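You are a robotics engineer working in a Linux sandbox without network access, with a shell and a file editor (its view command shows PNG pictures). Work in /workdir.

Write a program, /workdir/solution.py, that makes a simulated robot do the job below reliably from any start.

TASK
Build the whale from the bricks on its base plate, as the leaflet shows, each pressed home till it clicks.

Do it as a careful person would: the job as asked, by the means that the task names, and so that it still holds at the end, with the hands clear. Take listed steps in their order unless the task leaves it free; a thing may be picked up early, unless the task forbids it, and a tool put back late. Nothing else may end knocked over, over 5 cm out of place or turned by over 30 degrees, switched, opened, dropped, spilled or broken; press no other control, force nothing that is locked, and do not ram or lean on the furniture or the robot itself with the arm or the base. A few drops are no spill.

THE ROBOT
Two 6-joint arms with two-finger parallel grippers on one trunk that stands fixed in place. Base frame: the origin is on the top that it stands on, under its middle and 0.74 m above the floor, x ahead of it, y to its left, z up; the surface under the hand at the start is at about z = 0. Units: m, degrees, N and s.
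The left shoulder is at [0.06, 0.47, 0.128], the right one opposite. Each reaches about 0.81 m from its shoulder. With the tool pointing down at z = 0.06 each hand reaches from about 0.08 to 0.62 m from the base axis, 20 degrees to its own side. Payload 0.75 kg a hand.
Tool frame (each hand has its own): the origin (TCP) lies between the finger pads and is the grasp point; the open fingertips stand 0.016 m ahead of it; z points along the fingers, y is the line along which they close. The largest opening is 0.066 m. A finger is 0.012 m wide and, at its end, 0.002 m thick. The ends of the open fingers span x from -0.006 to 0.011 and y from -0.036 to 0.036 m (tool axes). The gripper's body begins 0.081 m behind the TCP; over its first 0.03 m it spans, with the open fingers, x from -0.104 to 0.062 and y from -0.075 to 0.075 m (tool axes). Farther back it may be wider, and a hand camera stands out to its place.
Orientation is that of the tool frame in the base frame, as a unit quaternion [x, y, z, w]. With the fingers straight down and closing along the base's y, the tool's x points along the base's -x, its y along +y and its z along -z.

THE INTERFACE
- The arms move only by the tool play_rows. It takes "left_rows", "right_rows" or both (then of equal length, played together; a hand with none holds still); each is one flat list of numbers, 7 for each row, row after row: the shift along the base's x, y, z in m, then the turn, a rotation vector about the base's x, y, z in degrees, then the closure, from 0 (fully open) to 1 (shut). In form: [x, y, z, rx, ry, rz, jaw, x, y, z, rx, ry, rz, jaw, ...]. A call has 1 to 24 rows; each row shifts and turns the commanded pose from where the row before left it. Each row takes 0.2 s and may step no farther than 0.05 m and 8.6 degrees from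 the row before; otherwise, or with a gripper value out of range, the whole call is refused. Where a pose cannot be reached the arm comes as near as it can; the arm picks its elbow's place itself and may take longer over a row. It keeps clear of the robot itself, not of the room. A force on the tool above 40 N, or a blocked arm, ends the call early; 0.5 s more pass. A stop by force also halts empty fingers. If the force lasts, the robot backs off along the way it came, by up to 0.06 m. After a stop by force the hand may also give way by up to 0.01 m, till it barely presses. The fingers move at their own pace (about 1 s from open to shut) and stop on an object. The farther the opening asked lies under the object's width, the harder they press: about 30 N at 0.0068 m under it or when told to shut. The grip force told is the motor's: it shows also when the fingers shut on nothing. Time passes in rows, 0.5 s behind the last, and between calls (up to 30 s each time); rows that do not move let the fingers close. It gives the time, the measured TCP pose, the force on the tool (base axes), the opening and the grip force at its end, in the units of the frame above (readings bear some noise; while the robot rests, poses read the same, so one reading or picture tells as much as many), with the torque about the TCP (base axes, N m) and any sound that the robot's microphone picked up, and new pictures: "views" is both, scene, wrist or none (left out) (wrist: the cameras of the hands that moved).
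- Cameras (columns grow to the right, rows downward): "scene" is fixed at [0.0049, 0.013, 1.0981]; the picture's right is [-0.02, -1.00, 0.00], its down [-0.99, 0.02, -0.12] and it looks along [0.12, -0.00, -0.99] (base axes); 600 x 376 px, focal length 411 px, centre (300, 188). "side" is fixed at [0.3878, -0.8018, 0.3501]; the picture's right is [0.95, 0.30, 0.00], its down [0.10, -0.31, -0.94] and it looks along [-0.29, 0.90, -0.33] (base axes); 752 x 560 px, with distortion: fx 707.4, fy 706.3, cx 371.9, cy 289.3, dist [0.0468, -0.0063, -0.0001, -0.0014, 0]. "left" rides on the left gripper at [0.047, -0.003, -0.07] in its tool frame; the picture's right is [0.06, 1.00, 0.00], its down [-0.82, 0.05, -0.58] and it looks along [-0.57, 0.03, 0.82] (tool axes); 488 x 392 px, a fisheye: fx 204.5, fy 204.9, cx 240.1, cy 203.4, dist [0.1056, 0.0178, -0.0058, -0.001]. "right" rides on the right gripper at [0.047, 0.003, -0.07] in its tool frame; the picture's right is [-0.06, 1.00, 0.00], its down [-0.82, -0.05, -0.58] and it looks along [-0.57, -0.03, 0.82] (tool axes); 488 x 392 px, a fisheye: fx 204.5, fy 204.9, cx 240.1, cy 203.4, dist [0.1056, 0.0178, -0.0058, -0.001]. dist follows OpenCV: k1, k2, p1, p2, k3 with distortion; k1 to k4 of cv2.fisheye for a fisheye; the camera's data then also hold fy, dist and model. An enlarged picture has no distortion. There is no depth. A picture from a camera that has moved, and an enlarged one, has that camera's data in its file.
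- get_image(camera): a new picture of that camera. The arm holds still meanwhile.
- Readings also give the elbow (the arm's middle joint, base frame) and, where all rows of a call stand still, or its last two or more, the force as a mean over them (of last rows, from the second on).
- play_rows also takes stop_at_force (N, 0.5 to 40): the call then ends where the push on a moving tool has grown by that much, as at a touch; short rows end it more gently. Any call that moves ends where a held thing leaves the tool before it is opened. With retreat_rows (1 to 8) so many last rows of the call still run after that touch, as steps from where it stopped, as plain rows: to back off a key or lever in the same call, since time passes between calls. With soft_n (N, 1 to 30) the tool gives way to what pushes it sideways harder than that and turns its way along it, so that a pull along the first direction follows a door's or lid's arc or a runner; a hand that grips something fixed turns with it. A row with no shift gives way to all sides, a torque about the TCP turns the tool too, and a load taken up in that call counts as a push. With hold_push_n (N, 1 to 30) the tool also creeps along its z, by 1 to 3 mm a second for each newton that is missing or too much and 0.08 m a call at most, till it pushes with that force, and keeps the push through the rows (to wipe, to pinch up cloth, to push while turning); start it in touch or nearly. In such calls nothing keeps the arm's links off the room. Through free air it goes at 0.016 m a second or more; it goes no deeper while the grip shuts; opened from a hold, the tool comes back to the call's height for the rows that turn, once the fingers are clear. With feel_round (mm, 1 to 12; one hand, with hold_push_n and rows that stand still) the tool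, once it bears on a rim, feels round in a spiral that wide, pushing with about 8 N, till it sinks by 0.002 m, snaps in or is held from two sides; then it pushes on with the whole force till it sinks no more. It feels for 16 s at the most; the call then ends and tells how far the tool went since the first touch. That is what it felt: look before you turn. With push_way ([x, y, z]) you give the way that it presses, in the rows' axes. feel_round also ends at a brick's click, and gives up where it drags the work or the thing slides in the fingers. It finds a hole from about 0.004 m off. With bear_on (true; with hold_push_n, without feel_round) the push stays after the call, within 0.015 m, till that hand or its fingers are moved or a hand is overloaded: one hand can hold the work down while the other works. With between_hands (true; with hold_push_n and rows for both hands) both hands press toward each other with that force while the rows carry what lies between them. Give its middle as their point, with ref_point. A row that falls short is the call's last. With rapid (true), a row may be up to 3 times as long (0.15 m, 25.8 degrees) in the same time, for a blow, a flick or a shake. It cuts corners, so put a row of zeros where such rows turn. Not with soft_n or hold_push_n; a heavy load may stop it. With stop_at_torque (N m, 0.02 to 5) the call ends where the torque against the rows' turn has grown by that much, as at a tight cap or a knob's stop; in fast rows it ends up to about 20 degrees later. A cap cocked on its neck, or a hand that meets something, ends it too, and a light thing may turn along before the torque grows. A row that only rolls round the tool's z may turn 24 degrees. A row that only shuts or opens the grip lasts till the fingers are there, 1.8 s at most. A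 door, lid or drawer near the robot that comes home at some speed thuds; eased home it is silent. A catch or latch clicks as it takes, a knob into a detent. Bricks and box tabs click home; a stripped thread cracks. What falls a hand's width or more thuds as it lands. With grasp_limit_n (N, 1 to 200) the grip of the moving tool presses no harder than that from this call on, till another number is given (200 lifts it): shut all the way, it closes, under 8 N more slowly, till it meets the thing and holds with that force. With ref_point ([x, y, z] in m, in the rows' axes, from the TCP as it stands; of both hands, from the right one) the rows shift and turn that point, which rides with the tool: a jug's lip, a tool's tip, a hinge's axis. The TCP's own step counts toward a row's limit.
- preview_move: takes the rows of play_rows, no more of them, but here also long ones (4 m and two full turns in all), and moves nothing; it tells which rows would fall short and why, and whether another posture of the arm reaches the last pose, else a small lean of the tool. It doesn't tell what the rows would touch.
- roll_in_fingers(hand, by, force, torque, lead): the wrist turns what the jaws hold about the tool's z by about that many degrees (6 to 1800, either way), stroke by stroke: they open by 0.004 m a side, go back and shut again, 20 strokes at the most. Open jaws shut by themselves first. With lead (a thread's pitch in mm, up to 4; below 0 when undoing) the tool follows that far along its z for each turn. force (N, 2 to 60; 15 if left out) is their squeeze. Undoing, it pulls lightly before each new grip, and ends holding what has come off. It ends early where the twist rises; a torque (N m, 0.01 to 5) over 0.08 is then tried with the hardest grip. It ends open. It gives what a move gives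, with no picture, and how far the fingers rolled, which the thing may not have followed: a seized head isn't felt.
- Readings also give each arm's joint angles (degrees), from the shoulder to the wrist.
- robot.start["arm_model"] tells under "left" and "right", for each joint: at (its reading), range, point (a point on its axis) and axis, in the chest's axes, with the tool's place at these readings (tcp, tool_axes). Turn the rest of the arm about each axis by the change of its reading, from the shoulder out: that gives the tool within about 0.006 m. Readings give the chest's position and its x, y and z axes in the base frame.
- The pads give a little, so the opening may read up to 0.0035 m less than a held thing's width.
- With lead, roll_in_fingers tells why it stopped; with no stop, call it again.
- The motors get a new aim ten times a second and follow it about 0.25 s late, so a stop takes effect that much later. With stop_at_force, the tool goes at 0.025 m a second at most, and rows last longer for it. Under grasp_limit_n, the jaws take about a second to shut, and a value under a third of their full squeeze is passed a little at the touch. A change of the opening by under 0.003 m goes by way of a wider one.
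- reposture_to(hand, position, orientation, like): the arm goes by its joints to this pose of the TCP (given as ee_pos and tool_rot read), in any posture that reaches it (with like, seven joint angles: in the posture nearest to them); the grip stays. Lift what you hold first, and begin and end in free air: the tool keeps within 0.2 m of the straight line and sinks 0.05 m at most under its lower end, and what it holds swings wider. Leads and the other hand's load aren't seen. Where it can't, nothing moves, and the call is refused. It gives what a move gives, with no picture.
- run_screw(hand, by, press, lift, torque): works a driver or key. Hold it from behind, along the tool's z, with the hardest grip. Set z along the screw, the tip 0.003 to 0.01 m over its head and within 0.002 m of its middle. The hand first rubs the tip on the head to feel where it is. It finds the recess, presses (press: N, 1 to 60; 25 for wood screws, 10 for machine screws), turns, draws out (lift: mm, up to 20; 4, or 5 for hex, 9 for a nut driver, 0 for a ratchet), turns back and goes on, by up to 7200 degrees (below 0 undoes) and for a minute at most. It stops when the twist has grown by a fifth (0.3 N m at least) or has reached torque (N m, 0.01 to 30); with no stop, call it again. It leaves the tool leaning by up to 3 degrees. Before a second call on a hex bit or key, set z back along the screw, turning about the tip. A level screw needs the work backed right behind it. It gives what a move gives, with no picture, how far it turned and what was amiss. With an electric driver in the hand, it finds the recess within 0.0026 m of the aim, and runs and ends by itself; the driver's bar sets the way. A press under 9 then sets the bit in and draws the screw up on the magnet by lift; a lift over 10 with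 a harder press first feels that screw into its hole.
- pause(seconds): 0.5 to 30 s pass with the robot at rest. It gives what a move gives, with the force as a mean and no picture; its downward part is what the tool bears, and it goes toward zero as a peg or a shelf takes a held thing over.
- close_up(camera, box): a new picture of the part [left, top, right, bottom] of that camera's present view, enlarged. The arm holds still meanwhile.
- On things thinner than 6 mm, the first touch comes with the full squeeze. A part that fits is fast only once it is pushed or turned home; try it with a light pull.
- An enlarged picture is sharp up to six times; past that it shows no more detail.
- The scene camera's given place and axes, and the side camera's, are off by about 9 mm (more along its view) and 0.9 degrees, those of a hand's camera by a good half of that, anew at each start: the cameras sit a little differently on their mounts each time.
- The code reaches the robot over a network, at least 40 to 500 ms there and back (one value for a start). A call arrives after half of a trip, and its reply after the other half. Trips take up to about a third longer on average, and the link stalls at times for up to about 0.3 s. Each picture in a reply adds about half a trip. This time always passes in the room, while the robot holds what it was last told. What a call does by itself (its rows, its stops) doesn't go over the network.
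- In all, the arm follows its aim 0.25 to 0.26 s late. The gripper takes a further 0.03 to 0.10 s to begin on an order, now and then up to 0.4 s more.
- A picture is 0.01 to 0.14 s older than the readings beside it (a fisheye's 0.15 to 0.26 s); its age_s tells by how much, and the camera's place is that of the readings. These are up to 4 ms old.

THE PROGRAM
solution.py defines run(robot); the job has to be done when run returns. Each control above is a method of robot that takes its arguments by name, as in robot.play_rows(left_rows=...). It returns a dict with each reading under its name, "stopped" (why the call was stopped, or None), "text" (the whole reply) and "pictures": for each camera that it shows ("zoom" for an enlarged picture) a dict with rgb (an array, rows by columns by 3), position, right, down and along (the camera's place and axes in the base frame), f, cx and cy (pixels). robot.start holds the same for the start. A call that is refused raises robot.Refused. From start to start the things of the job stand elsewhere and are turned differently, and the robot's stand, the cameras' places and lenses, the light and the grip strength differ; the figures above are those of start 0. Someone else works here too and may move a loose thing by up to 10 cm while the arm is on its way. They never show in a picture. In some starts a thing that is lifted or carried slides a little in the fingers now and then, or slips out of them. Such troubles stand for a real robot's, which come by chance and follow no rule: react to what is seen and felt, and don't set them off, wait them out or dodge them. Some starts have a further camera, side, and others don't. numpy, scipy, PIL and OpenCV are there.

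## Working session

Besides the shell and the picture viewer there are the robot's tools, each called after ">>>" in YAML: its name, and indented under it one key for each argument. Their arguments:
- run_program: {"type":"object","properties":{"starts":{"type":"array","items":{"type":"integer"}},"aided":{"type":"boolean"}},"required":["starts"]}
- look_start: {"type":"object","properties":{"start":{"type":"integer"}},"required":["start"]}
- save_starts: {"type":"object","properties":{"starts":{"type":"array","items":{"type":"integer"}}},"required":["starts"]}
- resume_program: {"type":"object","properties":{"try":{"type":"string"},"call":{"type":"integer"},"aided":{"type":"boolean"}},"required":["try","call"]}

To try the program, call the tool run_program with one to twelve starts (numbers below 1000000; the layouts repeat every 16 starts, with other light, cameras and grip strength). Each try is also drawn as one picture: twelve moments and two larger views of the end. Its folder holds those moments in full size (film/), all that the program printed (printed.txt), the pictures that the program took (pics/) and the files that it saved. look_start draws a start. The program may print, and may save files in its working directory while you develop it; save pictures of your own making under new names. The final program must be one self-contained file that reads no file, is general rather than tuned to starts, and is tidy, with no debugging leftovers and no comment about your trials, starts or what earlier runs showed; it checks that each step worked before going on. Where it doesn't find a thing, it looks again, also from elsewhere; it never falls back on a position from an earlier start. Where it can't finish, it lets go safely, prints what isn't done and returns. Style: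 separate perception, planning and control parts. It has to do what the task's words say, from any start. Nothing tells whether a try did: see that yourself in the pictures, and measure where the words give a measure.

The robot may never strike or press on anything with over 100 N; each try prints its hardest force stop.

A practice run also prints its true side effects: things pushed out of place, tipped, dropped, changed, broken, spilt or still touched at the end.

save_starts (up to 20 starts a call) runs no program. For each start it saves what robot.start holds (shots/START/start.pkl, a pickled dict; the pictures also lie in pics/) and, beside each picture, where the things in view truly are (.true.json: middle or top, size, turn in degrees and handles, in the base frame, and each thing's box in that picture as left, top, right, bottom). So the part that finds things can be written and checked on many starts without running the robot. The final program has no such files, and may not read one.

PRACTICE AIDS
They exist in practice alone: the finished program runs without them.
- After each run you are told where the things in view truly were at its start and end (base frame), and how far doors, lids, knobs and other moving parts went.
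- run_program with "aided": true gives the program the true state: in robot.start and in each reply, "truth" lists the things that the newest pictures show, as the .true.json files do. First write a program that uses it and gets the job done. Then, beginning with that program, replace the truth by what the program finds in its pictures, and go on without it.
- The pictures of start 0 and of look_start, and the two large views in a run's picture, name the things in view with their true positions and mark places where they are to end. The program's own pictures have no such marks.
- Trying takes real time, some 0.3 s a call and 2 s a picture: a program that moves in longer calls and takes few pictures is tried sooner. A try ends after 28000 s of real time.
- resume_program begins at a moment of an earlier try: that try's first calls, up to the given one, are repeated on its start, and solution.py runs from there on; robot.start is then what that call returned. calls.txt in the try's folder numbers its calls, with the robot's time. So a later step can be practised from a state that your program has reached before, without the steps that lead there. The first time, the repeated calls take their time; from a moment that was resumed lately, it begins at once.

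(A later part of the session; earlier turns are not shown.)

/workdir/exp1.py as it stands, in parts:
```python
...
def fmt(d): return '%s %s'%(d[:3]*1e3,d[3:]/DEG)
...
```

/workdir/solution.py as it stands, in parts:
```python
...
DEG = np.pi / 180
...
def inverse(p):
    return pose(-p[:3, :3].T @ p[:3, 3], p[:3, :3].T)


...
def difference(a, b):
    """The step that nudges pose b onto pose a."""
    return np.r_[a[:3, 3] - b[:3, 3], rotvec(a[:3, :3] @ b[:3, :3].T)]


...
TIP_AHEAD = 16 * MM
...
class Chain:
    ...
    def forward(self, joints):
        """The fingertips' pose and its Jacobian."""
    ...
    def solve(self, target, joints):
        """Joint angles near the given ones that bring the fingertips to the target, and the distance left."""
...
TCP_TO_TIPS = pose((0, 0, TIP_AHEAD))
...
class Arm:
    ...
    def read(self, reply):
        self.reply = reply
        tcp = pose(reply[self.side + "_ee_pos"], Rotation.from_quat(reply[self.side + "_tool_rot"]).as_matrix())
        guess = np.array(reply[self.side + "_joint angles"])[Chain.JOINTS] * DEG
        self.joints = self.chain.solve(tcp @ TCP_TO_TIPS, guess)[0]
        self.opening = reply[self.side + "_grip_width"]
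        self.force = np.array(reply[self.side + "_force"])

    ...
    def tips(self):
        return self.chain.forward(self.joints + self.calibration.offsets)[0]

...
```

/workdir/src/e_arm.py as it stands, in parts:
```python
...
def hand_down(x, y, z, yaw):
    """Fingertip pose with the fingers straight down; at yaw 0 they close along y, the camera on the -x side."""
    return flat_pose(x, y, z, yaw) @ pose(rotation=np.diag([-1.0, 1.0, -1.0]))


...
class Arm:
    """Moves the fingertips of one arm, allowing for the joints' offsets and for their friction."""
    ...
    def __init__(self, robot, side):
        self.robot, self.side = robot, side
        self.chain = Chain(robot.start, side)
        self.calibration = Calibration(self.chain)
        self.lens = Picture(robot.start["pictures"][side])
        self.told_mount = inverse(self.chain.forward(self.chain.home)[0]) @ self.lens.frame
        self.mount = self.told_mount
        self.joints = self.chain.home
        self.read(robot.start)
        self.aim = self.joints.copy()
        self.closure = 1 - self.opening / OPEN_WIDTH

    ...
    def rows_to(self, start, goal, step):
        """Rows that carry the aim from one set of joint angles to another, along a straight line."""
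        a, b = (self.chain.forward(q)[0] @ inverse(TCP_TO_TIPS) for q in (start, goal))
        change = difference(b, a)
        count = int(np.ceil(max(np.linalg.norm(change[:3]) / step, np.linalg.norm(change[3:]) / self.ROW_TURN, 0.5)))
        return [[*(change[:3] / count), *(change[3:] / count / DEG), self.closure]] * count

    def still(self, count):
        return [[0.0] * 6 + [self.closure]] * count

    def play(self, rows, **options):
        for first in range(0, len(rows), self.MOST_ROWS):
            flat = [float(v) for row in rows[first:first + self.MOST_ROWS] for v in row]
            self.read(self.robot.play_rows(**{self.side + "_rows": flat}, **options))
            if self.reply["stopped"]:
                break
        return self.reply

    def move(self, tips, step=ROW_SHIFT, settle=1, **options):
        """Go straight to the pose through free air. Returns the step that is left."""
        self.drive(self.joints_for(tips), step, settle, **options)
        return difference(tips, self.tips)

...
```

```bash
cd /workdir && sed -i 's/self.closure = 1 - self.opening \/ OPEN_WIDTH/self.set_opening(self.opening)/' src/e_arm.py && cat > exp1b.py <<'EOF'
def run(robot):
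    A=[Arm(robot,'left'),Arm(robot,'right')]
    A[0].move(hand_down(.3,.45,.2,0));A[1].move(hand_down(.3,-.45,.2,0))
    rng=np.random.default_rng(0);out=[]
    for a,sg in zip(A,(1,-1)):
        for P in ((.3,.0),(.28,.12)):
            a.move(hand_down(P[0],P[1]*sg,.12,0));a.move(hand_down(P[0],P[1]*sg,.08,0))
            q0=a.joints.copy();J=a.chain.forward(q0)[1]
            c=a.aim.copy()
            for name,amp,n in (('small',1.,2),('big',1.6,2),('bigslow',1.6,5),('bigfast',1.6,1)):
                back=np.array([.9,2.,-1.2,.5,.6,1.])*DEG*amp
                E=[]
                for k in range(6):
                    d=np.linalg.solve(J,np.r_[rng.normal(size=3)*.001,0,0,rng.normal()*.005])
                    g=q0+d+np.sign(back)*a.PLAY
                    def seg(p,q,n):
                        r=a.rows_to(p,q,1)[0];return [[v/n for v in r[:6]]+r[6:]]*n
                    r=a.play(seg(c,g-back,1)+a.still(2)+seg(g-back,g,n)+a.still(2));c=g
                    W=np.r_[r[a.side+'_force'],r[a.side+'_moment']]
                    Jt=a.chain.forward(a.joints)[1].copy();t=a.chain.forward(a.joints)[0]
                    Jt[:3]+=np.cross(Jt[3:].T,-t[:3,2]*TIP_AHEAD).T
                    E.append(np.r_[(a.joints-q0-d)/DEG,(J@(a.joints-q0-d))[:3]*1e3,Jt.T@W])
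                    out.append((a.side,name,g,a.joints,W))
                E=np.array(E);print(a.side,P,name,'\n  mean',E.mean(0),'\n  std ',E.std(0))
            a.aim=c
        a.move(hand_down(.3,.45*sg,.2,0))
    print(r['text'])
    pickle.dump(out,open('log.pkl','wb'))
EOF
cat src/[a-y]_*.py exp1.py exp1b.py > solution.py
```

```text
(no output)
```

>>> run_program:
  starts: [2]

```text
start 2: the program ran to its end; ended at 226 s after 108 calls; force stops 0; side effects: none; picture: runs/012_start2/film.png
truly, at the start (base frame, m): light green base plate middle [0.304, 0.008, 0.013], turned 174.0 degrees; white two-by-four brick middle [0.121, 0.157, 0.012], turned 130.0 degrees; white two-by-three brick middle [0.358, 0.122, 0.02], turned 169.0 degrees; grey two-by-six building plate middle [0.14, -0.087, 0.005], turned -146.0 degrees; red two-by-two building plate middle [0.18, 0.003, 0.005], turned -161.0 degrees; blue two-by-four building plate middle [0.364, 0.479, 0.005], turned 8.0 degrees; blue two-by-four brick middle [0.092, -0.245, 0.012], turned -120.0 degrees; blue two-by-two sloped brick middle [0.169, 0.373, 0.012], turned -115.0 degrees; blue two-by-two brick middle [0.317, -0.313, 0.02], turned 30.0 degrees; grey two-by-four building plate middle [0.268, 0.155, 0.013], turned -155.0 degrees; blue two-by-two sloped brick middle [0.405, 0.371, 0.02], turned -152.0 degrees; light blue round brick middle [0.414, 0.186, 0.02], turned -172.0 degrees; white round plate middle [0.405, -0.291, 0.013], turned 135.0 degrees; building board middle [0.335, 0.02, 0.007], turned -90.0 degrees; whale leaflet middle [0.599, 0.012, 0.133], turned -92.0 degrees
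truly, at the end (base frame, m): light green base plate middle [0.304, 0.008, 0.013], turned 174.0 degrees; white two-by-four brick middle [0.121, 0.157, 0.012], turned 130.0 degrees; white two-by-three brick middle [0.358, 0.122, 0.02], turned 169.0 degrees; grey two-by-six building plate middle [0.14, -0.087, 0.005], turned -146.0 degrees; red two-by-two building plate middle [0.18, 0.003, 0.005], turned -161.0 degrees; blue two-by-four building plate middle [0.364, 0.479, 0.005], turned 8.0 degrees; blue two-by-four brick middle [0.092, -0.245, 0.012], turned -120.0 degrees; blue two-by-two sloped brick middle [0.169, 0.373, 0.012], turned -115.0 degrees; blue two-by-two brick middle [0.317, -0.313, 0.02], turned 30.0 degrees; grey two-by-four building plate middle [0.268, 0.155, 0.013], turned -155.0 degrees; blue two-by-two sloped brick middle [0.405, 0.371, 0.02], turned -152.0 degrees; light blue round brick middle [0.414, 0.186, 0.02], turned -172.0 degrees; white round plate middle [0.405, -0.291, 0.013], turned 135.0 degrees
ll 
  mean [ 0.09 -0.66  0.66  0.06 -0.34  0.07 -1.45 -0.44  2.62 -0.43  0.87  2.78 -0.25  2.1  -0.09] 
  std  [0.07 0.1  0.12 0.12 0.2  0.13 0.3  0.47 0.54 0.28 0.49 0.71 0.11 0.39 0.01]
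right (0.3, 0.0) big 
  mean [ 0.15 -0.64  0.7   0.13 -0.23 -0.03 -2.39 -0.62  2.3  -0.14  0.81  2.8  -0.14  2.14 -0.08] 
  std  [0.09 0.11 0.15 0.15 0.17 0.18 0.53 0.28 0.48 0.26 0.23 0.48 0.1  0.32 0.03]
right (0.3, 0.0) bigslow 
  mean [ 0.15 -0.75  0.92  0.18 -0.51  0.11 -2.48 -0.35  2.15 -0.32  0.87  2.66 -0.2   1.99 -0.08] 
  std  [0.06 0.13 0.28 0.14 0.29 0.13 0.37 0.28 0.36 0.17 0.4  0.7  0.1  0.42 0.02]
right (0.3, 0.0) bigfast 
  mean [ 0.27 -0.56  0.65  0.14 -0.23  0.08 -3.33  0.05  1.82 -0.04  1.07  3.23 -0.11  2.36 -0.1 ] 
  std  [0.07 0.14 0.26 0.09 0.22 0.14 0.31 0.35 0.34 0.11 0.21 0.12 0.03 0.09 0.02]
right (0.28, 0.12) small 
  mean [-0.13  0.06  0.16 -0.01  0.08  0.23  0.16 -1.61 -1.26 -0.19  0.26  2.14 -0.2   1.37 -0.1 ] 
  std  [0.04 0.11 0.15 0.07 0.15 0.14 0.24 0.45 0.4  0.22 0.11 0.17 0.11 0.11 0.01]
right (0.28, 0.12) big 
  mean [-0.06  0.05  0.15 -0.1   0.23  0.25 -0.28 -1.92 -1.14 -0.13  0.61  2.65 -0.17  1.52 -0.09] 
  std  [0.08 0.11 0.14 0.07 0.12 0.19 0.27 0.39 0.33 0.19 0.21 0.24 0.1  0.08 0.03]
right (0.28, 0.12) bigslow 
  mean [-0.11  0.1   0.09 -0.04  0.26  0.17 -0.06 -1.83 -1.18 -0.13  0.47  2.32 -0.2   1.37 -0.1 ] 
  std  [0.03 0.09 0.13 0.08 0.12 0.09 0.29 0.22 0.18 0.1  0.21 0.19 0.05 0.12 0.02]
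right (0.28, 0.12) bigfast 
  mean [-0.06  0.15  0.02 -0.05  0.37  0.32 -0.37 -1.68 -1.14 -0.14  0.57  2.45 -0.2   1.42 -0.1 ] 
  std  [0.11 0.05 0.08 0.08 0.1  0.13 0.62 0.47 0.29 0.22 0.11 0.29 0.11 0.13 0.03]
clock: 223.5
left_ee_pos: [0.2987, 0.4476, 0.2235]
left_tool_rot: [0.002, 1.0, -0.007, 0.0]
left_force: [0.2, 0.2, -0.2]
left_mean force: [0.29, -0.39, -0.01]
left_moment: [-0.01, 0.01, 0.03]
left_grip_width: 0.0658
left_gripper_force: 0.1
left_joint angles: [4.7, -22.6, 0.0, 113.5, 0.8, 89.1, 4.4]
left_elbow: [0.003, 0.4769, 0.4272]
right_ee_pos: [0.2762, -0.1232, 0.094]
right_tool_rot: [0.001, 1.0, -0.004, -0.004]
right_force: [-4.4, -7.1, -1.2]
right_mean force: [-3.39, -6.48, -1.15]
right_moment: [0.01, -0.12, 0.04]
right_grip_width: 0.066
right_gripper_force: 0.0
right_joint angles: [58.0, 14.3, 0.0, 97.3, 0.3, 69.0, 57.9]
right_elbow: [0.1309, -0.3601, 0.406]
right joints allow a turn about the tool's z of: [110.0, -230.0]
chest position: [0.0001, -0.0001, 0.128]
chest axes: [[1.0, 0.0, 0.0], [0.0, 1.0, 0.0], [0.0, 0.0, 1.0]]
```

```bash
cd /workdir && cat > exp1b.py <<'EOF'
def run(robot):
    A=[Arm(robot,'left'),Arm(robot,'right')]
    A[0].move(hand_down(.3,.45,.2,0));A[1].move(hand_down(.3,-.45,.2,0))
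    for a,sg in zip(A[1:],(-1,)):
        for P in ((.3,.0),(.28,.12)):
            a.move(hand_down(P[0],P[1]*sg,.12,0));a.move(hand_down(P[0],P[1]*sg,.08,0))
            q0=a.joints.copy();t0=a.tips;c0=a.reply['clock']
            for s in (.5,1,2,4,8,16,30):
                a.read(robot.pause(seconds=s))
                print('%.1f'%(a.reply['clock']-c0),(a.joints-q0)/DEG,(a.tips-t0)[:3,3]*1e3,a.force,a.reply[a.side+'_moment'])
            print('step 1mm y');q0=a.joints.copy();t0=a.tips;c0=a.reply['clock']
            a.play([[0,.001,0,0,0,0,0]])
            for s in (.5,2,8,30):
                a.read(robot.pause(seconds=s))
                print('%.1f'%(a.reply['clock']-c0),(a.joints-q0)/DEG,(a.tips-t0)[:3,3]*1e3,a.force)
EOF
cat src/[a-y]_*.py exp1.py exp1b.py > solution.py
```

```text
(no output)
```

>>> run_program:
  starts: [2]

```text
start 2: the program ran to its end; ended at 230 s after 30 calls; force stops 0; side effects: none; picture: runs/013_start2/film.png
truly, at the start (base frame, m): light green base plate middle [0.304, 0.008, 0.013], turned 174.0 degrees; white two-by-four brick middle [0.121, 0.157, 0.012], turned 130.0 degrees; white two-by-three brick middle [0.358, 0.122, 0.02], turned 169.0 degrees; grey two-by-six building plate middle [0.14, -0.087, 0.005], turned -146.0 degrees; red two-by-two building plate middle [0.18, 0.003, 0.005], turned -161.0 degrees; blue two-by-four building plate middle [0.364, 0.479, 0.005], turned 8.0 degrees; blue two-by-four brick middle [0.092, -0.245, 0.012], turned -120.0 degrees; blue two-by-two sloped brick middle [0.169, 0.373, 0.012], turned -115.0 degrees; blue two-by-two brick middle [0.317, -0.313, 0.02], turned 30.0 degrees; grey two-by-four building plate middle [0.268, 0.155, 0.013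], turned -155.0 degrees; blue two-by-two sloped brick middle [0.405, 0.371, 0.02], turned -152.0 degrees; light blue round brick middle [0.414, 0.186, 0.02], turned -172.0 degrees; white round plate middle [0.405, -0.291, 0.013], turned 135.0 degrees; building board middle [0.335, 0.02, 0.007], turned -90.0 degrees; whale leaflet middle [0.599, 0.012, 0.133], turned -92.0 degrees
truly, at the end (base frame, m): light green base plate middle [0.304, 0.008, 0.013], turned 174.0 degrees; white two-by-four brick middle [0.121, 0.157, 0.012], turned 130.0 degrees; white two-by-three brick middle [0.358, 0.122, 0.02], turned 169.0 degrees; grey two-by-six building plate middle [0.14, -0.087, 0.005], turned -146.0 degrees; red two-by-two building plate middle [0.18, 0.003, 0.005], turned -161.0 degrees; blue two-by-four building plate middle [0.364, 0.479, 0.005], turned 8.0 degrees; blue two-by-four brick middle [0.092, -0.245, 0.012], turned -120.0 degrees; blue two-by-two sloped brick middle [0.169, 0.373, 0.012], turned -115.0 degrees; blue two-by-two brick middle [0.317, -0.313, 0.02], turned 30.0 degrees; grey two-by-four building plate middle [0.268, 0.155, 0.013], turned -155.0 degrees; blue two-by-two sloped brick middle [0.405, 0.371, 0.02], turned -152.0 degrees; light blue round brick middle [0.414, 0.186, 0.02], turned -172.0 degrees; white round plate middle [0.405, -0.291, 0.013], turned 135.0 degrees; building board middle [0.335, 0.02, 0.007], turned -90.0 degrees; whale leaflet middle [0.599, 0.012, 0.133], turned -92.0 degrees
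1.1 [ 0.01  0.08 -0.11 -0.05  0.13  0.13] [ 0.1  -0.13 -0.2 ] [0.9 4.2 1.9] [-0.09, -0.01, 0.07]
2.7 [-0.01  0.03  0.05 -0.05  0.03  0.11] [ 0.1  -0.43 -0.5 ] [2.  2.8 1.3] [-0.07, -0.01, 0.13]
5.3 [-0.07  0.08  0.01  0.05  0.06  0.04] [ 0.27 -0.53 -0.8 ] [1.  2.6 1.8] [-0.09, -0.01, 0.08]
9.9 [-0.11  0.09  0.14 -0.    0.02  0.12] [ 0.57 -1.16 -1.6 ] [1.  2.1 1.2] [-0.08, 0.0, 0.09]
18.5 [-0.15  0.13  0.24 -0.   -0.12  0.08] [ 0.87 -1.26 -2.5 ] [-0.4  1.5  0.1] [-0.03, -0.01, 0.14]
35.1 [-0.21  0.27  0.2  -0.    0.04  0.14] [ 1.14 -2.03 -3.5 ] [ 0.2 -0.5 -0.2] [0.0, -0.03, 0.07]
65.7 [-0.34  0.19  0.45  0.15 -0.18  0.21] [ 1.6 -2.5 -4.1] [-0.1 -0.5 -0.4] [-0.05, -0.04, 0.04]
step 1mm y
1.9 [ 0.02  0.03 -0.09 -0.05  0.16  0.03] [-0.1  -0.23  0.2 ] [-4.4 -8.9 -1.6]
4.5 [-0.    0.02 -0.11 -0.    0.09 -0.  ] [0.1 0.1 0.4] [-4.1 -6.7 -0.8]
13.1 [ 0.03  0.11 -0.33 -0.1   0.17  0.04] [0.43 0.6  0.7 ] [-3.  -5.2 -0.3]
43.7 [ 0.03  0.24 -0.48 -0.1   0.19  0.04] [0.63 1.   0.3 ] [-0.5 -1.3 -0.2]
1.1 [ 0.   -0.    0.07  0.   -0.06  0.  ] [-0.1 -0.1 -0.3] [0.7 0.5 2.4] [-0.03, 0.1, -0.1]
2.7 [-0.01  0.    0.1   0.1  -0.04 -0.17] [-0.43 -0.2  -0.5 ] [1.3 0.6 2.5] [-0.01, 0.11, -0.13]
5.3 [ 0.04  0.04  0.15  0.04 -0.03 -0.09] [-0.73 -0.43 -1.  ] [0.3 0.3 2.3] [-0.07, 0.04, -0.06]
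9.9 [ 0.06  0.06  0.24 -0.03 -0.04 -0.05] [-0.93 -0.86 -1.6 ] [0.  0.3 1.6] [0.0, 0.07, -0.07]
18.5 [ 0.11  0.18  0.21  0.01  0.02 -0.12] [-1.46 -0.8  -2.3 ] [ 0.1 -0.7  1.2] [-0.04, 0.04, -0.08]
35.1 [ 0.19  0.24  0.39 -0.05 -0.12 -0.02] [-2.06 -1.03 -3.6 ] [-0.7 -1.1  0.3] [0.01, 0.02, -0.06]
65.7 [ 0.24  0.26  0.46 -0.06 -0.21 -0.2 ] [-2.36 -0.93 -4.1 ] [0.2 0.3 0.3] [0.0, 0.01, -0.02]
step 1mm y
1.9 [0. 0. 0. 0. 0. 0.] [0. 0. 0.] [-0.5 -1.4  0.2]
4.5 [ 0.01  0.02 -0.01  0.   -0.01  0.01] [-0.   0.1 -0.1] [ 0.  -1.7 -0.5]
13.1 [ 0.06  0.08 -0.12 -0.07  0.13  0.08] [-0.1   0.17  0.  ] [-1.3 -1.3 -0.4]
43.7 [ 0.08  0.19 -0.28  0.04  0.25 -0.05] [-0.33  0.77  0.  ] [-0.4 -0.2  0.2]
```

```bash
cd /workdir; head -30 runs/012_start2/printed.txt
```

```text
left (0.3, 0.0) small 
  mean [ 0.04 -0.84  1.11  0.06 -0.57 -0.28 -1.46  1.5   1.92 -0.29  1.13  2.94 -0.22  2.05 -0.07] 
  std  [0.05 0.12 0.2  0.03 0.16 0.1  0.53 0.46 0.48 0.39 0.29 0.57 0.14 0.39 0.02]
left (0.3, 0.0) big 
  mean [ 0.01 -0.94  1.33  0.15 -0.6  -0.3  -1.86  2.14  1.73 -0.26  1.07  3.09 -0.21  2.23 -0.08] 
  std  [0.05 0.18 0.32 0.05 0.26 0.08 0.38 0.41 0.19 0.16 0.45 0.31 0.07 0.11 0.01]
left (0.3, 0.0) bigslow 
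  mean [-0.   -1.06  1.57  0.29 -0.81 -0.27 -2.27  2.07  1.65 -0.09  0.99  2.92 -0.08  2.13 -0.07] 
  std  [0.06 0.11 0.19 0.05 0.15 0.09 0.62 0.26 0.57 0.19 0.47 0.57 0.12 0.29 0.02]
left (0.3, 0.0) bigfast 
  mean [ 0.27 -1.16  1.88  0.08 -0.92 -0.07 -4.22  2.04  0.87 -0.06  0.66  2.47 -0.11  1.9  -0.07] 
  std  [0.07 0.07 0.12 0.07 0.15 0.13 0.34 0.69 0.36 0.18 0.56 1.05 0.06 0.64 0.01]
left (0.28, 0.12) small 
  mean [ 0.18  0.11 -0.07 -0.23  0.41  0.18 -1.09  0.78 -0.48 -0.1   0.56  2.51 -0.16  1.43 -0.08] 
  std  [0.06 0.1  0.17 0.11 0.2  0.19 0.35 0.12 0.51 0.12 0.17 0.23 0.06 0.11 0.01]
left (0.28, 0.12) big 
  mean [ 0.12  0.13 -0.2  -0.09  0.49  0.07 -0.89  0.44  0.04 -0.36  0.39  2.38 -0.26  1.41 -0.05] 
  std  [0.08 0.08 0.09 0.09 0.14 0.08 0.37 0.41 0.34 0.08 0.26 0.19 0.04 0.06 0.03]
left (0.28, 0.12) bigslow 
  mean [ 0.22  0.14 -0.27 -0.19  0.51  0.1  -1.03 -0.03  0.27 -0.09  0.54  2.28 -0.15  1.28 -0.06] 
  std  [0.03 0.08 0.11 0.1  0.08 0.14 0.31 0.42 0.32 0.14 0.27 0.5  0.06 0.19 0.04]
left (0.28, 0.12) bigfast 
  mean [ 0.19  0.1  -0.24 -0.05  0.5   0.15 -1.33 -0.15  0.44 -0.13  0.82  2.69 -0.18  1.42 -0.07] 
  std  [0.08 0.1  0.14 0.13 0.19 0.09 0.16 0.34 0.44 0.21 0.13 0.19 0.1  0.13 0.04]
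right (0.3, 0.0) small 
  mean [ 0.09 -0.66  0.66  0.06 -0.34  0.07 -1.45 -0.44  2.62 -0.43  0.87  2.78 -0.25  2.1  -0.09] 
  std  [0.07 0.1  0.12 0.12 0.2  0.13 0.3  0.47 0.54 0.28 0.49 0.71 0.11 0.39 0.01]
right (0.3, 0.0) big 
  mean [ 0.15 -0.64  0.7   0.13 -0.23 -0.03 -2.39 -0.62  2.3  -0.14  0.81  2.8  -0.14  2.14 -0.08] 
  std  [0.09 0.11 0.15 0.15 0.17 0.18 0.53 0.28 0.48 0.26 0.23 0.48 0.1  0.32 0.03]
```

```bash
cd /workdir && for d in runs/*; do echo $d $(stat -c %y $d/film.png | cut -c12-19) $(stat -c %y $d/calls.txt | cut -c12-19) $(stat -c %y $d/solution.py 2>/dev/null| cut -c12-19) $(wc -l < $d/calls.txt) $(tail -1 $d/calls.txt | cut -c1-60); done; ls runs/013_start2; stat -c %y solution.py
```

```text
runs/002_start10 00:00:00 00:00:00 17:43:46 7 7 4.5 s close_up
runs/003_start1 00:00:00 00:00:00 17:45:29 1 1 4.0 s play_rows
runs/003_start14 00:00:00 00:00:00 17:45:31 1 1 4.0 s play_rows
runs/003_start2 00:00:00 00:00:00 17:45:32 1 1 3.8 s play_rows
runs/003_start3 00:00:00 00:00:00 17:45:30 1 1 3.9 s play_rows
runs/004_start1 00:00:00 00:00:00 17:46:45 12 12 8.0 s close_up
runs/004_start3 00:00:00 00:00:00 17:46:46 13 13 9.0 s close_up
runs/005_start2 00:00:00 00:00:00 17:49:33 68 68 46.3 s close_up
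runs/006_start2 00:00:00 00:00:00 17:53:46 22 22 41.6 s play_rows
runs/007_start2 00:00:00 00:00:00 17:56:38 84 84 81.0 s play_rows
runs/007_start4 00:00:00 00:00:00 17:56:39 84 84 118.7 s play_rows
runs/008_start2 00:00:00 00:00:00 18:09:43 387 387 319.6 s play_rows
runs/009_start13 00:00:00 00:00:00 18:18:56 32 32 26.3 s close_up
runs/009_start2 00:00:00 00:00:00 18:18:56 32 32 27.7 s close_up
runs/009_start5 00:00:00 00:00:00 18:18:55 32 32 36.8 s close_up
runs/010_start2 00:00:00 00:00:00 18:22:49 64 64 58.3 s close_up
runs/011_start2 00:00:00 00:00:00 18:26:32 232 232 276.8 s play_rows
runs/011_start4 00:00:00 00:00:00 18:26:31 1 1 2.6 s play_rows
runs/012_start2 00:00:00 00:00:00 18:32:34 108 108 226.0 s play_rows
runs/013_start2 00:00:00 00:00:00 18:38:37 30 30 229.8 s pause
calls.txt
film
film.png
pics
printed.txt
solution.py
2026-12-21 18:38:00.521710844 +0000
```

```bash
cd /workdir && cat > exp1b.py <<'EOF'
import time
def run(robot):
    t0=time.time();print('wall',time.strftime('%X'))
    a=Arm(robot,'right')
    c=a.chain.forward(a.joints)[0]@inverse(TCP_TO_TIPS)
    def go(p):
        nonlocal c
        g=hand_down(*p,0);ch=difference(g,c);n=int(max(np.linalg.norm(ch[:3])/.04,np.linalg.norm(ch[3:])/DEG/8))+1
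        a.play([[*(ch[:3]/n),*(ch[3:]/n/DEG),0]]*n);c=g
    for P in ((.3,-.02,.08),(.25,-.25,.08)):
        go(P)
        for s in (10,30):
            t1=time.time();r=robot.pause(seconds=s);a.read(r)
            print('%.1f'%(time.time()-t1),fmt(difference(a.tips@inverse(TCP_TO_TIPS),c)),r['right_mean force'])
    print('wall',time.strftime('%X'),time.time()-t0)
EOF
cat src/[a-y]_*.py exp1.py exp1b.py > solution.py
```

```text
(no output)
```

>>> run_program:
  starts: [1,2,3,4]

```text
start 1: the program ran to its end; ended at 87 s after 6 calls; force stops 0; side effects: none; picture: runs/014_start1/film.png
truly, at the start (base frame, m): light green base plate middle [0.318, -0.104, 0.013], turned -91.0 degrees; white two-by-four brick middle [0.108, 0.148, 0.012], turned 64.0 degrees; white two-by-three brick middle [0.382, 0.014, 0.02], turned 175.0 degrees; grey two-by-six building plate middle [0.245, -0.34, 0.013], turned -85.0 degrees; red two-by-two building plate middle [0.354, -0.247, 0.013], turned 113.0 degrees; blue two-by-four building plate middle [0.434, 0.115, 0.013], turned 111.0 degrees; blue two-by-four brick middle [0.423, -0.198, 0.02], turned 162.0 degrees; blue two-by-two sloped brick middle [0.321, 0.011, 0.02], turned 176.0 degrees; blue two-by-two brick middle [0.18, -0.046, 0.012], turned 81.0 degrees; grey two-by-four building plate middle [0.376, 0.25, 0.013], turned -5.0 degrees; blue two-by-two sloped brick middle [0.229, -0.204, 0.02], turned 103.0 degrees; light blue round brick middle [0.147, 0.327, 0.012], turned -168.0 degrees; white round plate middle [0.121, -0.288, 0.005], turned -135.0 degrees; building board middle [0.335, -0.1, 0.007], turned -90.0 degrees; whale leaflet middle [0.598, -0.076, 0.133], turned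 -92.0 degrees
truly, at the end (base frame, m): light green base plate middle [0.318, -0.104, 0.013], turned -91.0 degrees; white two-by-four brick middle [0.108, 0.148, 0.012], turned 64.0 degrees; white two-by-three brick middle [0.382, 0.014, 0.02], turned 175.0 degrees; grey two-by-six building plate middle [0.245, -0.34, 0.013], turned -85.0 degrees; red two-by-two building plate middle [0.354, -0.247, 0.013], turned 113.0 degrees; blue two-by-four building plate middle [0.434, 0.115, 0.013], turned 111.0 degrees; blue two-by-four brick middle [0.423, -0.198, 0.02], turned 162.0 degrees; blue two-by-two sloped brick middle [0.321, 0.011, 0.02], turned 176.0 degrees; blue two-by-two brick middle [0.18, -0.046, 0.012], turned 81.0 degrees; grey two-by-four building plate middle [0.376, 0.25, 0.013], turned -5.0 degrees; blue two-by-two sloped brick middle [0.229, -0.204, 0.02], turned 103.0 degrees; light blue round brick middle [0.147, 0.327, 0.012], turned -168.0 degrees; white round plate middle [0.121, -0.288, 0.005], turned -135.0 degrees; building board middle [0.335, -0.1, 0.007], turned -90.0 degrees; whale leaflet middle [0.598, -0.076, 0.133], turned -92.0 degrees
wall 18:46:03
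13.7 [  -3.8 -110.5   90.2] [-0.69  0.11 -0.92] [-2.66, -10.5, 0.7]
37.8 [  -2.7 -110.    89.4] [-0.8  -0.   -1.03] [-0.81, -8.14, 1.1]
12.1 [  -8.2 -101.9   88.1] [-0.23  0.34 -0.  ] [2.82, 3.14, 0.78]
35.3 [  -8.8 -102.6   88.1] [-0.11  0.34  0.  ] [1.31, 1.58, 0.0]
wall 18:47:48 104.8141679763794

start 2: the program ran to its end; ended at 87 s after 6 calls; force stops 0; side effects: none; picture: runs/014_start2/film.png
truly, at the start (base frame, m): light green base plate middle [0.304, 0.008, 0.013], turned 174.0 degrees; white two-by-four brick middle [0.121, 0.157, 0.012], turned 130.0 degrees; white two-by-three brick middle [0.358, 0.122, 0.02], turned 169.0 degrees; grey two-by-six building plate middle [0.14, -0.087, 0.005], turned -146.0 degrees; red two-by-two building plate middle [0.18, 0.003, 0.005], turned -161.0 degrees; blue two-by-four building plate middle [0.364, 0.479, 0.005], turned 8.0 degrees; blue two-by-four brick middle [0.092, -0.245, 0.012], turned -120.0 degrees; blue two-by-two sloped brick middle [0.169, 0.373, 0.012], turned -115.0 degrees; blue two-by-two brick middle [0.317, -0.313, 0.02], turned 30.0 degrees; grey two-by-four building plate middle [0.268, 0.155, 0.013], turned -155.0 degrees; blue two-by-two sloped brick middle [0.405, 0.371, 0.02], turned -152.0 degrees; light blue round brick middle [0.414, 0.186, 0.02], turned -172.0 degrees; white round plate middle [0.405, -0.291, 0.013], turned 135.0 degrees; building board middle [0.335, 0.02, 0.007], turned -90.0 degrees; whale leaflet middle [0.599, 0.012, 0.133], turned -92.0 degrees
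truly, at the end (base frame, m): light green base plate middle [0.304, 0.008, 0.013], turned 174.0 degrees; white two-by-four brick middle [0.121, 0.157, 0.012], turned 130.0 degrees; white two-by-three brick middle [0.358, 0.122, 0.02], turned 169.0 degrees; grey two-by-six building plate middle [0.14, -0.087, 0.005], turned -146.0 degrees; red two-by-two building plate middle [0.18, 0.003, 0.005], turned -161.0 degrees; blue two-by-four building plate middle [0.364, 0.479, 0.005], turned 8.0 degrees; blue two-by-four brick middle [0.092, -0.245, 0.012], turned -120.0 degrees; blue two-by-two sloped brick middle [0.169, 0.373, 0.012], turned -115.0 degrees; blue two-by-two brick middle [0.317, -0.313, 0.02], turned 30.0 degrees; grey two-by-four building plate middle [0.268, 0.155, 0.013], turned -155.0 degrees; blue two-by-two sloped brick middle [0.405, 0.371, 0.02], turned -152.0 degrees; light blue round brick middle [0.414, 0.186, 0.02], turned -172.0 degrees; white round plate middle [0.405, -0.291, 0.013], turned 135.0 degrees; building board middle [0.335, 0.02, 0.007], turned -90.0 degrees; whale leaflet middle [0.599, 0.012, 0.133], turned -92.0 degrees
wall 18:46:04
13.6 [-2.3 -6.3 -3.6] [-0.92 -0.34  0.  ] [-1.81, -4.18, 0.21]
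37.6 [-2.5 -5.7 -4.5] [-1.03 -0.34 -0.  ] [-0.61, -1.61, 0.32]
12.6 [-4.  -1.9  1.2] [-0.8  -0.23  0.  ] [2.73, 4.48, -0.74]
34.9 [-3.5 -2.6  1.9] [-0.57 -0.34 -0.11] [1.15, 2.22, -0.94]
wall 18:47:50 105.32946729660034

start 3: the program ran to its end; ended at 88 s after 6 calls; force stops 0; side effects: none; picture: runs/014_start3/film.png
truly, at the start (base frame, m): light green base plate middle [0.281, 0.034, 0.013], turned 165.0 degrees; white two-by-four brick middle [0.331, 0.247, 0.02], turned -128.0 degrees; white two-by-three brick middle [0.217, 0.252, 0.02], turned -81.0 degrees; grey two-by-six building plate middle [0.192, -0.204, 0.013], turned -83.0 degrees; red two-by-two building plate middle [0.202, -0.107, 0.013], turned -108.0 degrees; blue two-by-four building plate middle [0.275, 0.167, 0.013], turned -26.0 degrees; blue two-by-four brick middle [0.302, -0.084, 0.02], turned -81.0 degrees; blue two-by-two sloped brick middle [0.393, 0.339, 0.02], turned 162.0 degrees; blue two-by-two brick middle [0.342, 0.147, 0.02], turned 3.0 degrees; grey two-by-four building plate middle [-0.005, 0.174, 0.005], turned 119.0 degrees; blue two-by-two sloped brick middle [0.223, 0.535, 0.012], turned -113.0 degrees; light blue round brick middle [0.193, 0.188, 0.02], turned -98.0 degrees; white round plate middle [0.365, -0.23, 0.013], turned -63.0 degrees; building board middle [0.285, 0.07, 0.007], turned -90.0 degrees; whale leaflet middle [0.546, 0.051, 0.133], turned -91.0 degrees
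truly, at the end (base frame, m): light green base plate middle [0.281, 0.034, 0.013], turned 165.0 degrees; white two-by-four brick middle [0.331, 0.247, 0.02], turned -128.0 degrees; white two-by-three brick middle [0.217, 0.252, 0.02], turned -81.0 degrees; grey two-by-six building plate middle [0.192, -0.204, 0.013], turned -83.0 degrees; red two-by-two building plate middle [0.202, -0.107, 0.013], turned -108.0 degrees; blue two-by-four building plate middle [0.275, 0.167, 0.013], turned -26.0 degrees; blue two-by-four brick middle [0.302, -0.084, 0.02], turned -81.0 degrees; blue two-by-two sloped brick middle [0.393, 0.339, 0.02], turned 162.0 degrees; blue two-by-two brick middle [0.342, 0.147, 0.02], turned 3.0 degrees; grey two-by-four building plate middle [-0.005, 0.174, 0.005], turned 119.0 degrees; blue two-by-two sloped brick middle [0.223, 0.535, 0.012], turned -113.0 degrees; light blue round brick middle [0.193, 0.188, 0.02], turned -98.0 degrees; white round plate middle [0.365, -0.23, 0.013], turned -63.0 degrees; building board middle [0.285, 0.07, 0.007], turned -90.0 degrees; whale leaflet middle [0.546, 0.051, 0.133], turned -91.0 degrees
wall 18:46:02
12.2 [-0.6 -4.9 -4.3] [-0.23 -0.    0.  ] [-2.26, -4.99, 0.4]
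36.6 [-1.2 -4.1 -5.4] [-0.23 -0.    0.11] [-0.94, -2.24, 0.4]
12.9 [-3.6 -3.1 -0.2] [-0.11  0.11  0.  ] [2.86, 4.49, -0.6]
35.3 [-3.6 -3.8  0.4] [ 0.    0.11 -0.11] [1.17, 2.13, -0.76]
wall 18:47:45 103.22144055366516

start 4: the program ran to its end; ended at 88 s after 6 calls; force stops 0; side effects: none; picture: runs/014_start4/film.png
truly, at the start (base frame, m): light green base plate middle [0.228, -0.015, 0.013], turned 100.0 degrees; white two-by-four brick middle [0.329, 0.316, 0.02], turned -124.0 degrees; white two-by-three brick middle [0.229, 0.295, 0.02], turned -163.0 degrees; grey two-by-six building plate middle [0.364, 0.001, 0.013], turned 100.0 degrees; red two-by-two building plate middle [0.223, -0.335, 0.013], turned -36.0 degrees; blue two-by-four building plate middle [0.012, 0.188, 0.005], turned 126.0 degrees; blue two-by-four brick middle [0.274, -0.185, 0.02], turned -120.0 degrees; blue two-by-two sloped brick middle [0.268, 0.496, 0.012], turned -74.0 degrees; blue two-by-two brick middle [0.199, -0.14, 0.02], turned -24.0 degrees; grey two-by-four building plate middle [0.382, 0.163, 0.013], turned 123.0 degrees; blue two-by-two sloped brick middle [0.109, 0.084, 0.012], turned 69.0 degrees; light blue round brick middle [0.291, 0.114, 0.02], turned 33.0 degrees; white round plate middle [0.106, -0.079, 0.005], turned 54.0 degrees; building board middle [0.289, 0.003, 0.007], turned -90.0 degrees; whale leaflet middle [0.54, 0.043, 0.133], turned -90.0 degrees
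truly, at the end (base frame, m): light green base plate middle [0.228, -0.015, 0.013], turned 100.0 degrees; white two-by-four brick middle [0.329, 0.316, 0.02], turned -124.0 degrees; white two-by-three brick middle [0.229, 0.295, 0.02], turned -163.0 degrees; grey two-by-six building plate middle [0.364, 0.001, 0.013], turned 100.0 degrees; red two-by-two building plate middle [0.223, -0.335, 0.013], turned -36.0 degrees; blue two-by-four building plate middle [0.012, 0.188, 0.005], turned 126.0 degrees; blue two-by-four brick middle [0.274, -0.185, 0.02], turned -120.0 degrees; blue two-by-two sloped brick middle [0.268, 0.496, 0.012], turned -74.0 degrees; blue two-by-two brick middle [0.199, -0.14, 0.02], turned -24.0 degrees; grey two-by-four building plate middle [0.382, 0.163, 0.013], turned 123.0 degrees; blue two-by-two sloped brick middle [0.109, 0.084, 0.012], turned 69.0 degrees; light blue round brick middle [0.291, 0.114, 0.02], turned 33.0 degrees; white round plate middle [0.106, -0.079, 0.005], turned 54.0 degrees; building board middle [0.289, 0.003, 0.007], turned -90.0 degrees; whale leaflet middle [0.54, 0.043, 0.133], turned -90.0 degrees
wall 18:46:02
12.7 [ 0.2 -3.7  2.8] [-0.23 -0.   -0.  ] [-3.34, -7.13, -0.18]
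36.7 [-0.2 -2.2  1.8] [-0.23 -0.   -0.  ] [-1.33, -3.03, 0.33]
13.2 [-3.  -1.8  1. ] [ 0.11  0.11 -0.  ] [2.6, 4.59, -0.98]
35.8 [-2.9 -2.8  1.5] [ 0.23  0.11 -0.11] [1.07, 2.12, -0.89]
wall 18:47:46 104.3818793296814
```

```bash
cd /workdir; cat runs/014*/printed.txt; stat -c %y runs/014*/solution.py
```

```text
wall 18:46:03
13.7 [  -3.8 -110.5   90.2] [-0.69  0.11 -0.92] [-2.66, -10.5, 0.7]
37.8 [  -2.7 -110.    89.4] [-0.8  -0.   -1.03] [-0.81, -8.14, 1.1]
12.1 [  -8.2 -101.9   88.1] [-0.23  0.34 -0.  ] [2.82, 3.14, 0.78]
35.3 [  -8.8 -102.6   88.1] [-0.11  0.34  0.  ] [1.31, 1.58, 0.0]
wall 18:47:48 104.8141679763794
wall 18:46:04
13.6 [-2.3 -6.3 -3.6] [-0.92 -0.34  0.  ] [-1.81, -4.18, 0.21]
37.6 [-2.5 -5.7 -4.5] [-1.03 -0.34 -0.  ] [-0.61, -1.61, 0.32]
12.6 [-4.  -1.9  1.2] [-0.8  -0.23  0.  ] [2.73, 4.48, -0.74]
34.9 [-3.5 -2.6  1.9] [-0.57 -0.34 -0.11] [1.15, 2.22, -0.94]
wall 18:47:50 105.32946729660034
wall 18:46:02
12.2 [-0.6 -4.9 -4.3] [-0.23 -0.    0.  ] [-2.26, -4.99, 0.4]
36.6 [-1.2 -4.1 -5.4] [-0.23 -0.    0.11] [-0.94, -2.24, 0.4]
12.9 [-3.6 -3.1 -0.2] [-0.11  0.11  0.  ] [2.86, 4.49, -0.6]
35.3 [-3.6 -3.8  0.4] [ 0.    0.11 -0.11] [1.17, 2.13, -0.76]
wall 18:47:45 103.22144055366516
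wall 18:46:02
12.7 [ 0.2 -3.7  2.8] [-0.23 -0.   -0.  ] [-3.34, -7.13, -0.18]
36.7 [-0.2 -2.2  1.8] [-0.23 -0.   -0.  ] [-1.33, -3.03, 0.33]
13.2 [-3.  -1.8  1. ] [ 0.11  0.11 -0.  ] [2.6, 4.59, -0.98]
35.8 [-2.9 -2.8  1.5] [ 0.23  0.11 -0.11] [1.07, 2.12, -0.89]
wall 18:47:46 104.3818793296814
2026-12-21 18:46:01.402332458 +0000
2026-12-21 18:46:02.785467823 +0000
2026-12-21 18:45:59.886945607 +0000
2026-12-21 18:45:59.753231774 +0000
```

```bash
cd /workdir
cat > exp1b.py <<'EOF'
def run(robot):
    A=[Arm(robot,'left'),Arm(robot,'right')]
    A[0].move(hand_down(.3,.45,.2,0))
    rng=np.random.default_rng(0);out=[]
    a=A[1]
    for P in ((.3,.0),(.28,-.15)):
        a.move(hand_down(*P,.12,0));a.move(hand_down(*P,.08,0))
        q0=a.joints.copy();J=a.chain.forward(q0)[1]
        c=a.aim.copy()
        h=np.array([.3,.65,-.4,.15,.15,.3])*DEG
        for name,amps,hold in (('fast2',np.linspace(2.2,.6,12),0),('fast3',np.linspace(3,.6,12),0),('slow1.6',np.linspace(1.6,.6,7),1),('fast2short',np.linspace(2.2,.6,6),0)):
            E=[]
            for k in range(6):
                d=np.linalg.solve(J,np.r_[rng.normal(size=3)*.001,0,0,rng.normal()*.005])
                g=q0+d;rows=[]
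                for i,m in enumerate(list(amps)+[0]):
                    n=g+h*m*(-1)**i;rows+=a.rows_to(c,n,1)+a.still(hold if m else 0);c=n
                r=a.play(rows)
                e=difference(a.chain.forward(a.joints)[0],a.chain.forward(g)[0])
                E.append(np.r_[e[:3]*1e3,e[3:]/DEG,a.force])
            E=np.array(E);print(P,name,'mean',E[1:].mean(0),'std',E[1:].std(0)[:6],'first',E[0,:3])
        t=a.tips;a.read(robot.pause(seconds=4));print('creep',fmt(difference(a.tips,t)))
        a.aim=c
EOF
cat src/[a-y]_*.py exp1.py exp1b.py > solution.py
```

```text
(no output)
```

>>> run_program:
  starts: [2,4]

```text
start 2: the program ran to its end; ended at 164 s after 55 calls; force stops 0; side effects: none; picture: runs/015_start2/film.png
truly, at the start (base frame, m): light green base plate middle [0.304, 0.008, 0.013], turned 174.0 degrees; white two-by-four brick middle [0.121, 0.157, 0.012], turned 130.0 degrees; white two-by-three brick middle [0.358, 0.122, 0.02], turned 169.0 degrees; grey two-by-six building plate middle [0.14, -0.087, 0.005], turned -146.0 degrees; red two-by-two building plate middle [0.18, 0.003, 0.005], turned -161.0 degrees; blue two-by-four building plate middle [0.364, 0.479, 0.005], turned 8.0 degrees; blue two-by-four brick middle [0.092, -0.245, 0.012], turned -120.0 degrees; blue two-by-two sloped brick middle [0.169, 0.373, 0.012], turned -115.0 degrees; blue two-by-two brick middle [0.317, -0.313, 0.02], turned 30.0 degrees; grey two-by-four building plate middle [0.268, 0.155, 0.013], turned -155.0 degrees; blue two-by-two sloped brick middle [0.405, 0.371, 0.02], turned -152.0 degrees; light blue round brick middle [0.414, 0.186, 0.02], turned -172.0 degrees; white round plate middle [0.405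, -0.291, 0.013], turned 135.0 degrees; building board middle [0.335, 0.02, 0.007], turned -90.0 degrees; whale leaflet middle [0.599, 0.012, 0.133], turned -92.0 degrees
truly, at the end (base frame, m): light green base plate middle [0.304, 0.008, 0.013], turned 174.0 degrees; white two-by-four brick middle [0.121, 0.157, 0.012], turned 130.0 degrees; white two-by-three brick middle [0.358, 0.122, 0.02], turned 169.0 degrees; grey two-by-six building plate middle [0.14, -0.087, 0.005], turned -146.0 degrees; red two-by-two building plate middle [0.18, 0.003, 0.005], turned -161.0 degrees; blue two-by-four building plate middle [0.364, 0.479, 0.005], turned 8.0 degrees; blue two-by-four brick middle [0.092, -0.245, 0.012], turned -120.0 degrees; blue two-by-two sloped brick middle [0.169, 0.373, 0.012], turned -115.0 degrees; blue two-by-two brick middle [0.317, -0.313, 0.02], turned 30.0 degrees; grey two-by-four building plate middle [0.268, 0.155, 0.013], turned -155.0 degrees; blue two-by-two sloped brick middle [0.405, 0.371, 0.02], turned -152.0 degrees; light blue round brick middle [0.414, 0.186, 0.02], turned -172.0 degrees; white round plate middle [0.405, -0.291, 0.013], turned 135.0 degrees; building board middle [0.335, 0.02, 0.007], turned -90.0 degrees; whale leaflet middle [0.599, 0.012, 0.133], turned -92.0 degrees
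(0.3, 0.0) fast2 mean [-2.07  0.98 -2.91  0.07 -0.   -0.16  2.14  4.88  0.16] std [0.51 0.54 1.82 0.21 0.13 0.12] first [-0.36 -0.3  -4.14]
(0.3, 0.0) fast3 mean [-1.91  0.27 -2.94 -0.16  0.09 -0.18  2.02  3.98 -0.44] std [0.23 0.19 0.73 0.16 0.05 0.16] first [-3.    2.2  -1.16]
(0.3, 0.0) slow1.6 mean [-1.76  0.   -1.68 -0.07  0.18 -0.21  1.48  2.76  0.2 ] std [0.65 0.61 0.81 0.19 0.14 0.09] first [-1.6   0.6   1.05]
(0.3, 0.0) fast2short mean [-1.85 -0.4  -1.58  0.05  0.14 -0.21  0.5   0.36 -0.8 ] std [0.73 0.83 1.31 0.14 0.09 0.19] first [-1.53  0.39 -0.12]
creep [-0.  -0.5  0.1] [0. 0. 0.]
(0.28, -0.15) fast2 mean [-0.99 -0.91 -0.98 -0.25  0.44 -0.07  0.46  0.64 -1.  ] std [0.72 0.83 0.28 0.11 0.09 0.12] first [-0.69  0.22 -0.96]
(0.28, -0.15) fast3 mean [-0.69 -1.22 -0.58 -0.16  0.34 -0.11 -0.12  0.1  -0.86] std [0.46 0.78 0.45 0.14 0.07 0.11] first [-0.48 -0.14  0.03]
(0.28, -0.15) slow1.6 mean [-0.73 -1.21 -0.77 -0.18  0.28 -0.12  0.7   1.22 -1.24] std [0.41 0.49 0.37 0.19 0.06 0.08] first [ 0.65  0.23 -0.3 ]
(0.28, -0.15) fast2short mean [-0.9  -1.24 -0.97 -0.23  0.46 -0.13  0.88  1.4  -1.  ] std [1.04 0.77 0.14 0.15 0.07 0.11] first [-1.18 -1.57 -0.87]
creep [0.2 0.  0.3] [ 0. -0. -0.]

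start 4: the program ran to its end; ended at 178 s after 55 calls; force stops 0; side effects: none; picture: runs/015_start4/film.png
truly, at the start (base frame, m): light green base plate middle [0.228, -0.015, 0.013], turned 100.0 degrees; white two-by-four brick middle [0.329, 0.316, 0.02], turned -124.0 degrees; white two-by-three brick middle [0.229, 0.295, 0.02], turned -163.0 degrees; grey two-by-six building plate middle [0.364, 0.001, 0.013], turned 100.0 degrees; red two-by-two building plate middle [0.223, -0.335, 0.013], turned -36.0 degrees; blue two-by-four building plate middle [0.012, 0.188, 0.005], turned 126.0 degrees; blue two-by-four brick middle [0.274, -0.185, 0.02], turned -120.0 degrees; blue two-by-two sloped brick middle [0.268, 0.496, 0.012], turned -74.0 degrees; blue two-by-two brick middle [0.199, -0.14, 0.02], turned -24.0 degrees; grey two-by-four building plate middle [0.382, 0.163, 0.013], turned 123.0 degrees; blue two-by-two sloped brick middle [0.109, 0.084, 0.012], turned 69.0 degrees; light blue round brick middle [0.291, 0.114, 0.02], turned 33.0 degrees; white round plate middle [0.106, -0.079, 0.005], turned 54.0 degrees; building board middle [0.289, 0.003, 0.007], turned -90.0 degrees; whale leaflet middle [0.54, 0.043, 0.133], turned -90.0 degrees
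truly, at the end (base frame, m): light green base plate middle [0.228, -0.015, 0.013], turned 100.0 degrees; white two-by-four brick middle [0.329, 0.316, 0.02], turned -124.0 degrees; white two-by-three brick middle [0.229, 0.295, 0.02], turned -163.0 degrees; grey two-by-six building plate middle [0.364, 0.001, 0.013], turned 100.0 degrees; red two-by-two building plate middle [0.223, -0.335, 0.013], turned -36.0 degrees; blue two-by-four building plate middle [0.012, 0.188, 0.005], turned 126.0 degrees; blue two-by-four brick middle [0.274, -0.185, 0.02], turned -120.0 degrees; blue two-by-two sloped brick middle [0.268, 0.496, 0.012], turned -74.0 degrees; blue two-by-two brick middle [0.199, -0.14, 0.02], turned -24.0 degrees; grey two-by-four building plate middle [0.382, 0.163, 0.013], turned 123.0 degrees; blue two-by-two sloped brick middle [0.109, 0.084, 0.012], turned 69.0 degrees; light blue round brick middle [0.291, 0.114, 0.02], turned 33.0 degrees; white round plate middle [0.106, -0.079, 0.005], turned 54.0 degrees; building board middle [0.289, 0.003, 0.007], turned -90.0 degrees; whale leaflet middle [0.54, 0.043, 0.133], turned -90.0 degrees
(0.3, 0.0) fast2 mean [ 0.93 -1.07  1.41 -0.18 -0.14  0.09 -0.26  0.64 -0.14] std [0.46 1.14 1.35 0.19 0.09 0.05] first [ 0.27 -0.23 -1.14]
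(0.3, 0.0) fast3 mean [ 0.99 -1.07  0.04 -0.23 -0.05  0.05  1.28  2.1  -0.32] std [0.84 0.55 2.46 0.29 0.2  0.15] first [ 1.06 -3.12 -5.75]
(0.3, 0.0) slow1.6 mean [ 1.71 -1.78 -0.4  -0.34 -0.05  0.07 -0.74 -1.6  -1.22] std [1.09 0.98 1.55 0.29 0.2  0.11] first [ 0.57 -2.39  0.35]
(0.3, 0.0) fast2short mean [ 1.16 -1.07 -0.94 -0.25 -0.11  0.02  1.96  4.14 -0.16] std [0.48 0.68 1.66 0.21 0.07 0.1 ] first [ 1.86 -2.24  2.98]
creep [0.03 0.4  0.8 ] [ 0.   -0.11  0.  ]
(0.28, -0.15) fast2 mean [ 0.14 -1.94  3.56 -0.41  0.32  0.11 -0.66 -0.62 -1.3 ] std [0.31 0.78 0.3  0.2  0.13 0.09] first [-0.12 -1.11  1.64]
(0.28, -0.15) fast3 mean [ 1.01 -1.67  2.8  -0.25  0.18  0.07  1.76  2.4  -0.36] std [0.63 0.77 0.69 0.09 0.12 0.08] first [ 0.61 -2.61  4.33]
(0.28, -0.15) slow1.6 mean [ 0.41 -2.27  3.21 -0.25  0.41 -0.05 -0.92 -1.02 -1.76] std [0.85 0.98 0.92 0.32 0.16 0.16] first [ 1.85 -3.43  2.3 ]
(0.28, -0.15) fast2short mean [ 1.79 -1.18  3.49 -0.09  0.16  0.08  2.06  3.28 -0.44] std [0.65 0.57 0.4  0.09 0.12 0.13] first [ 1.03 -3.34  2.03]
creep [-0.1 -0.4  0. ] [ 0. -0. -0.]
```

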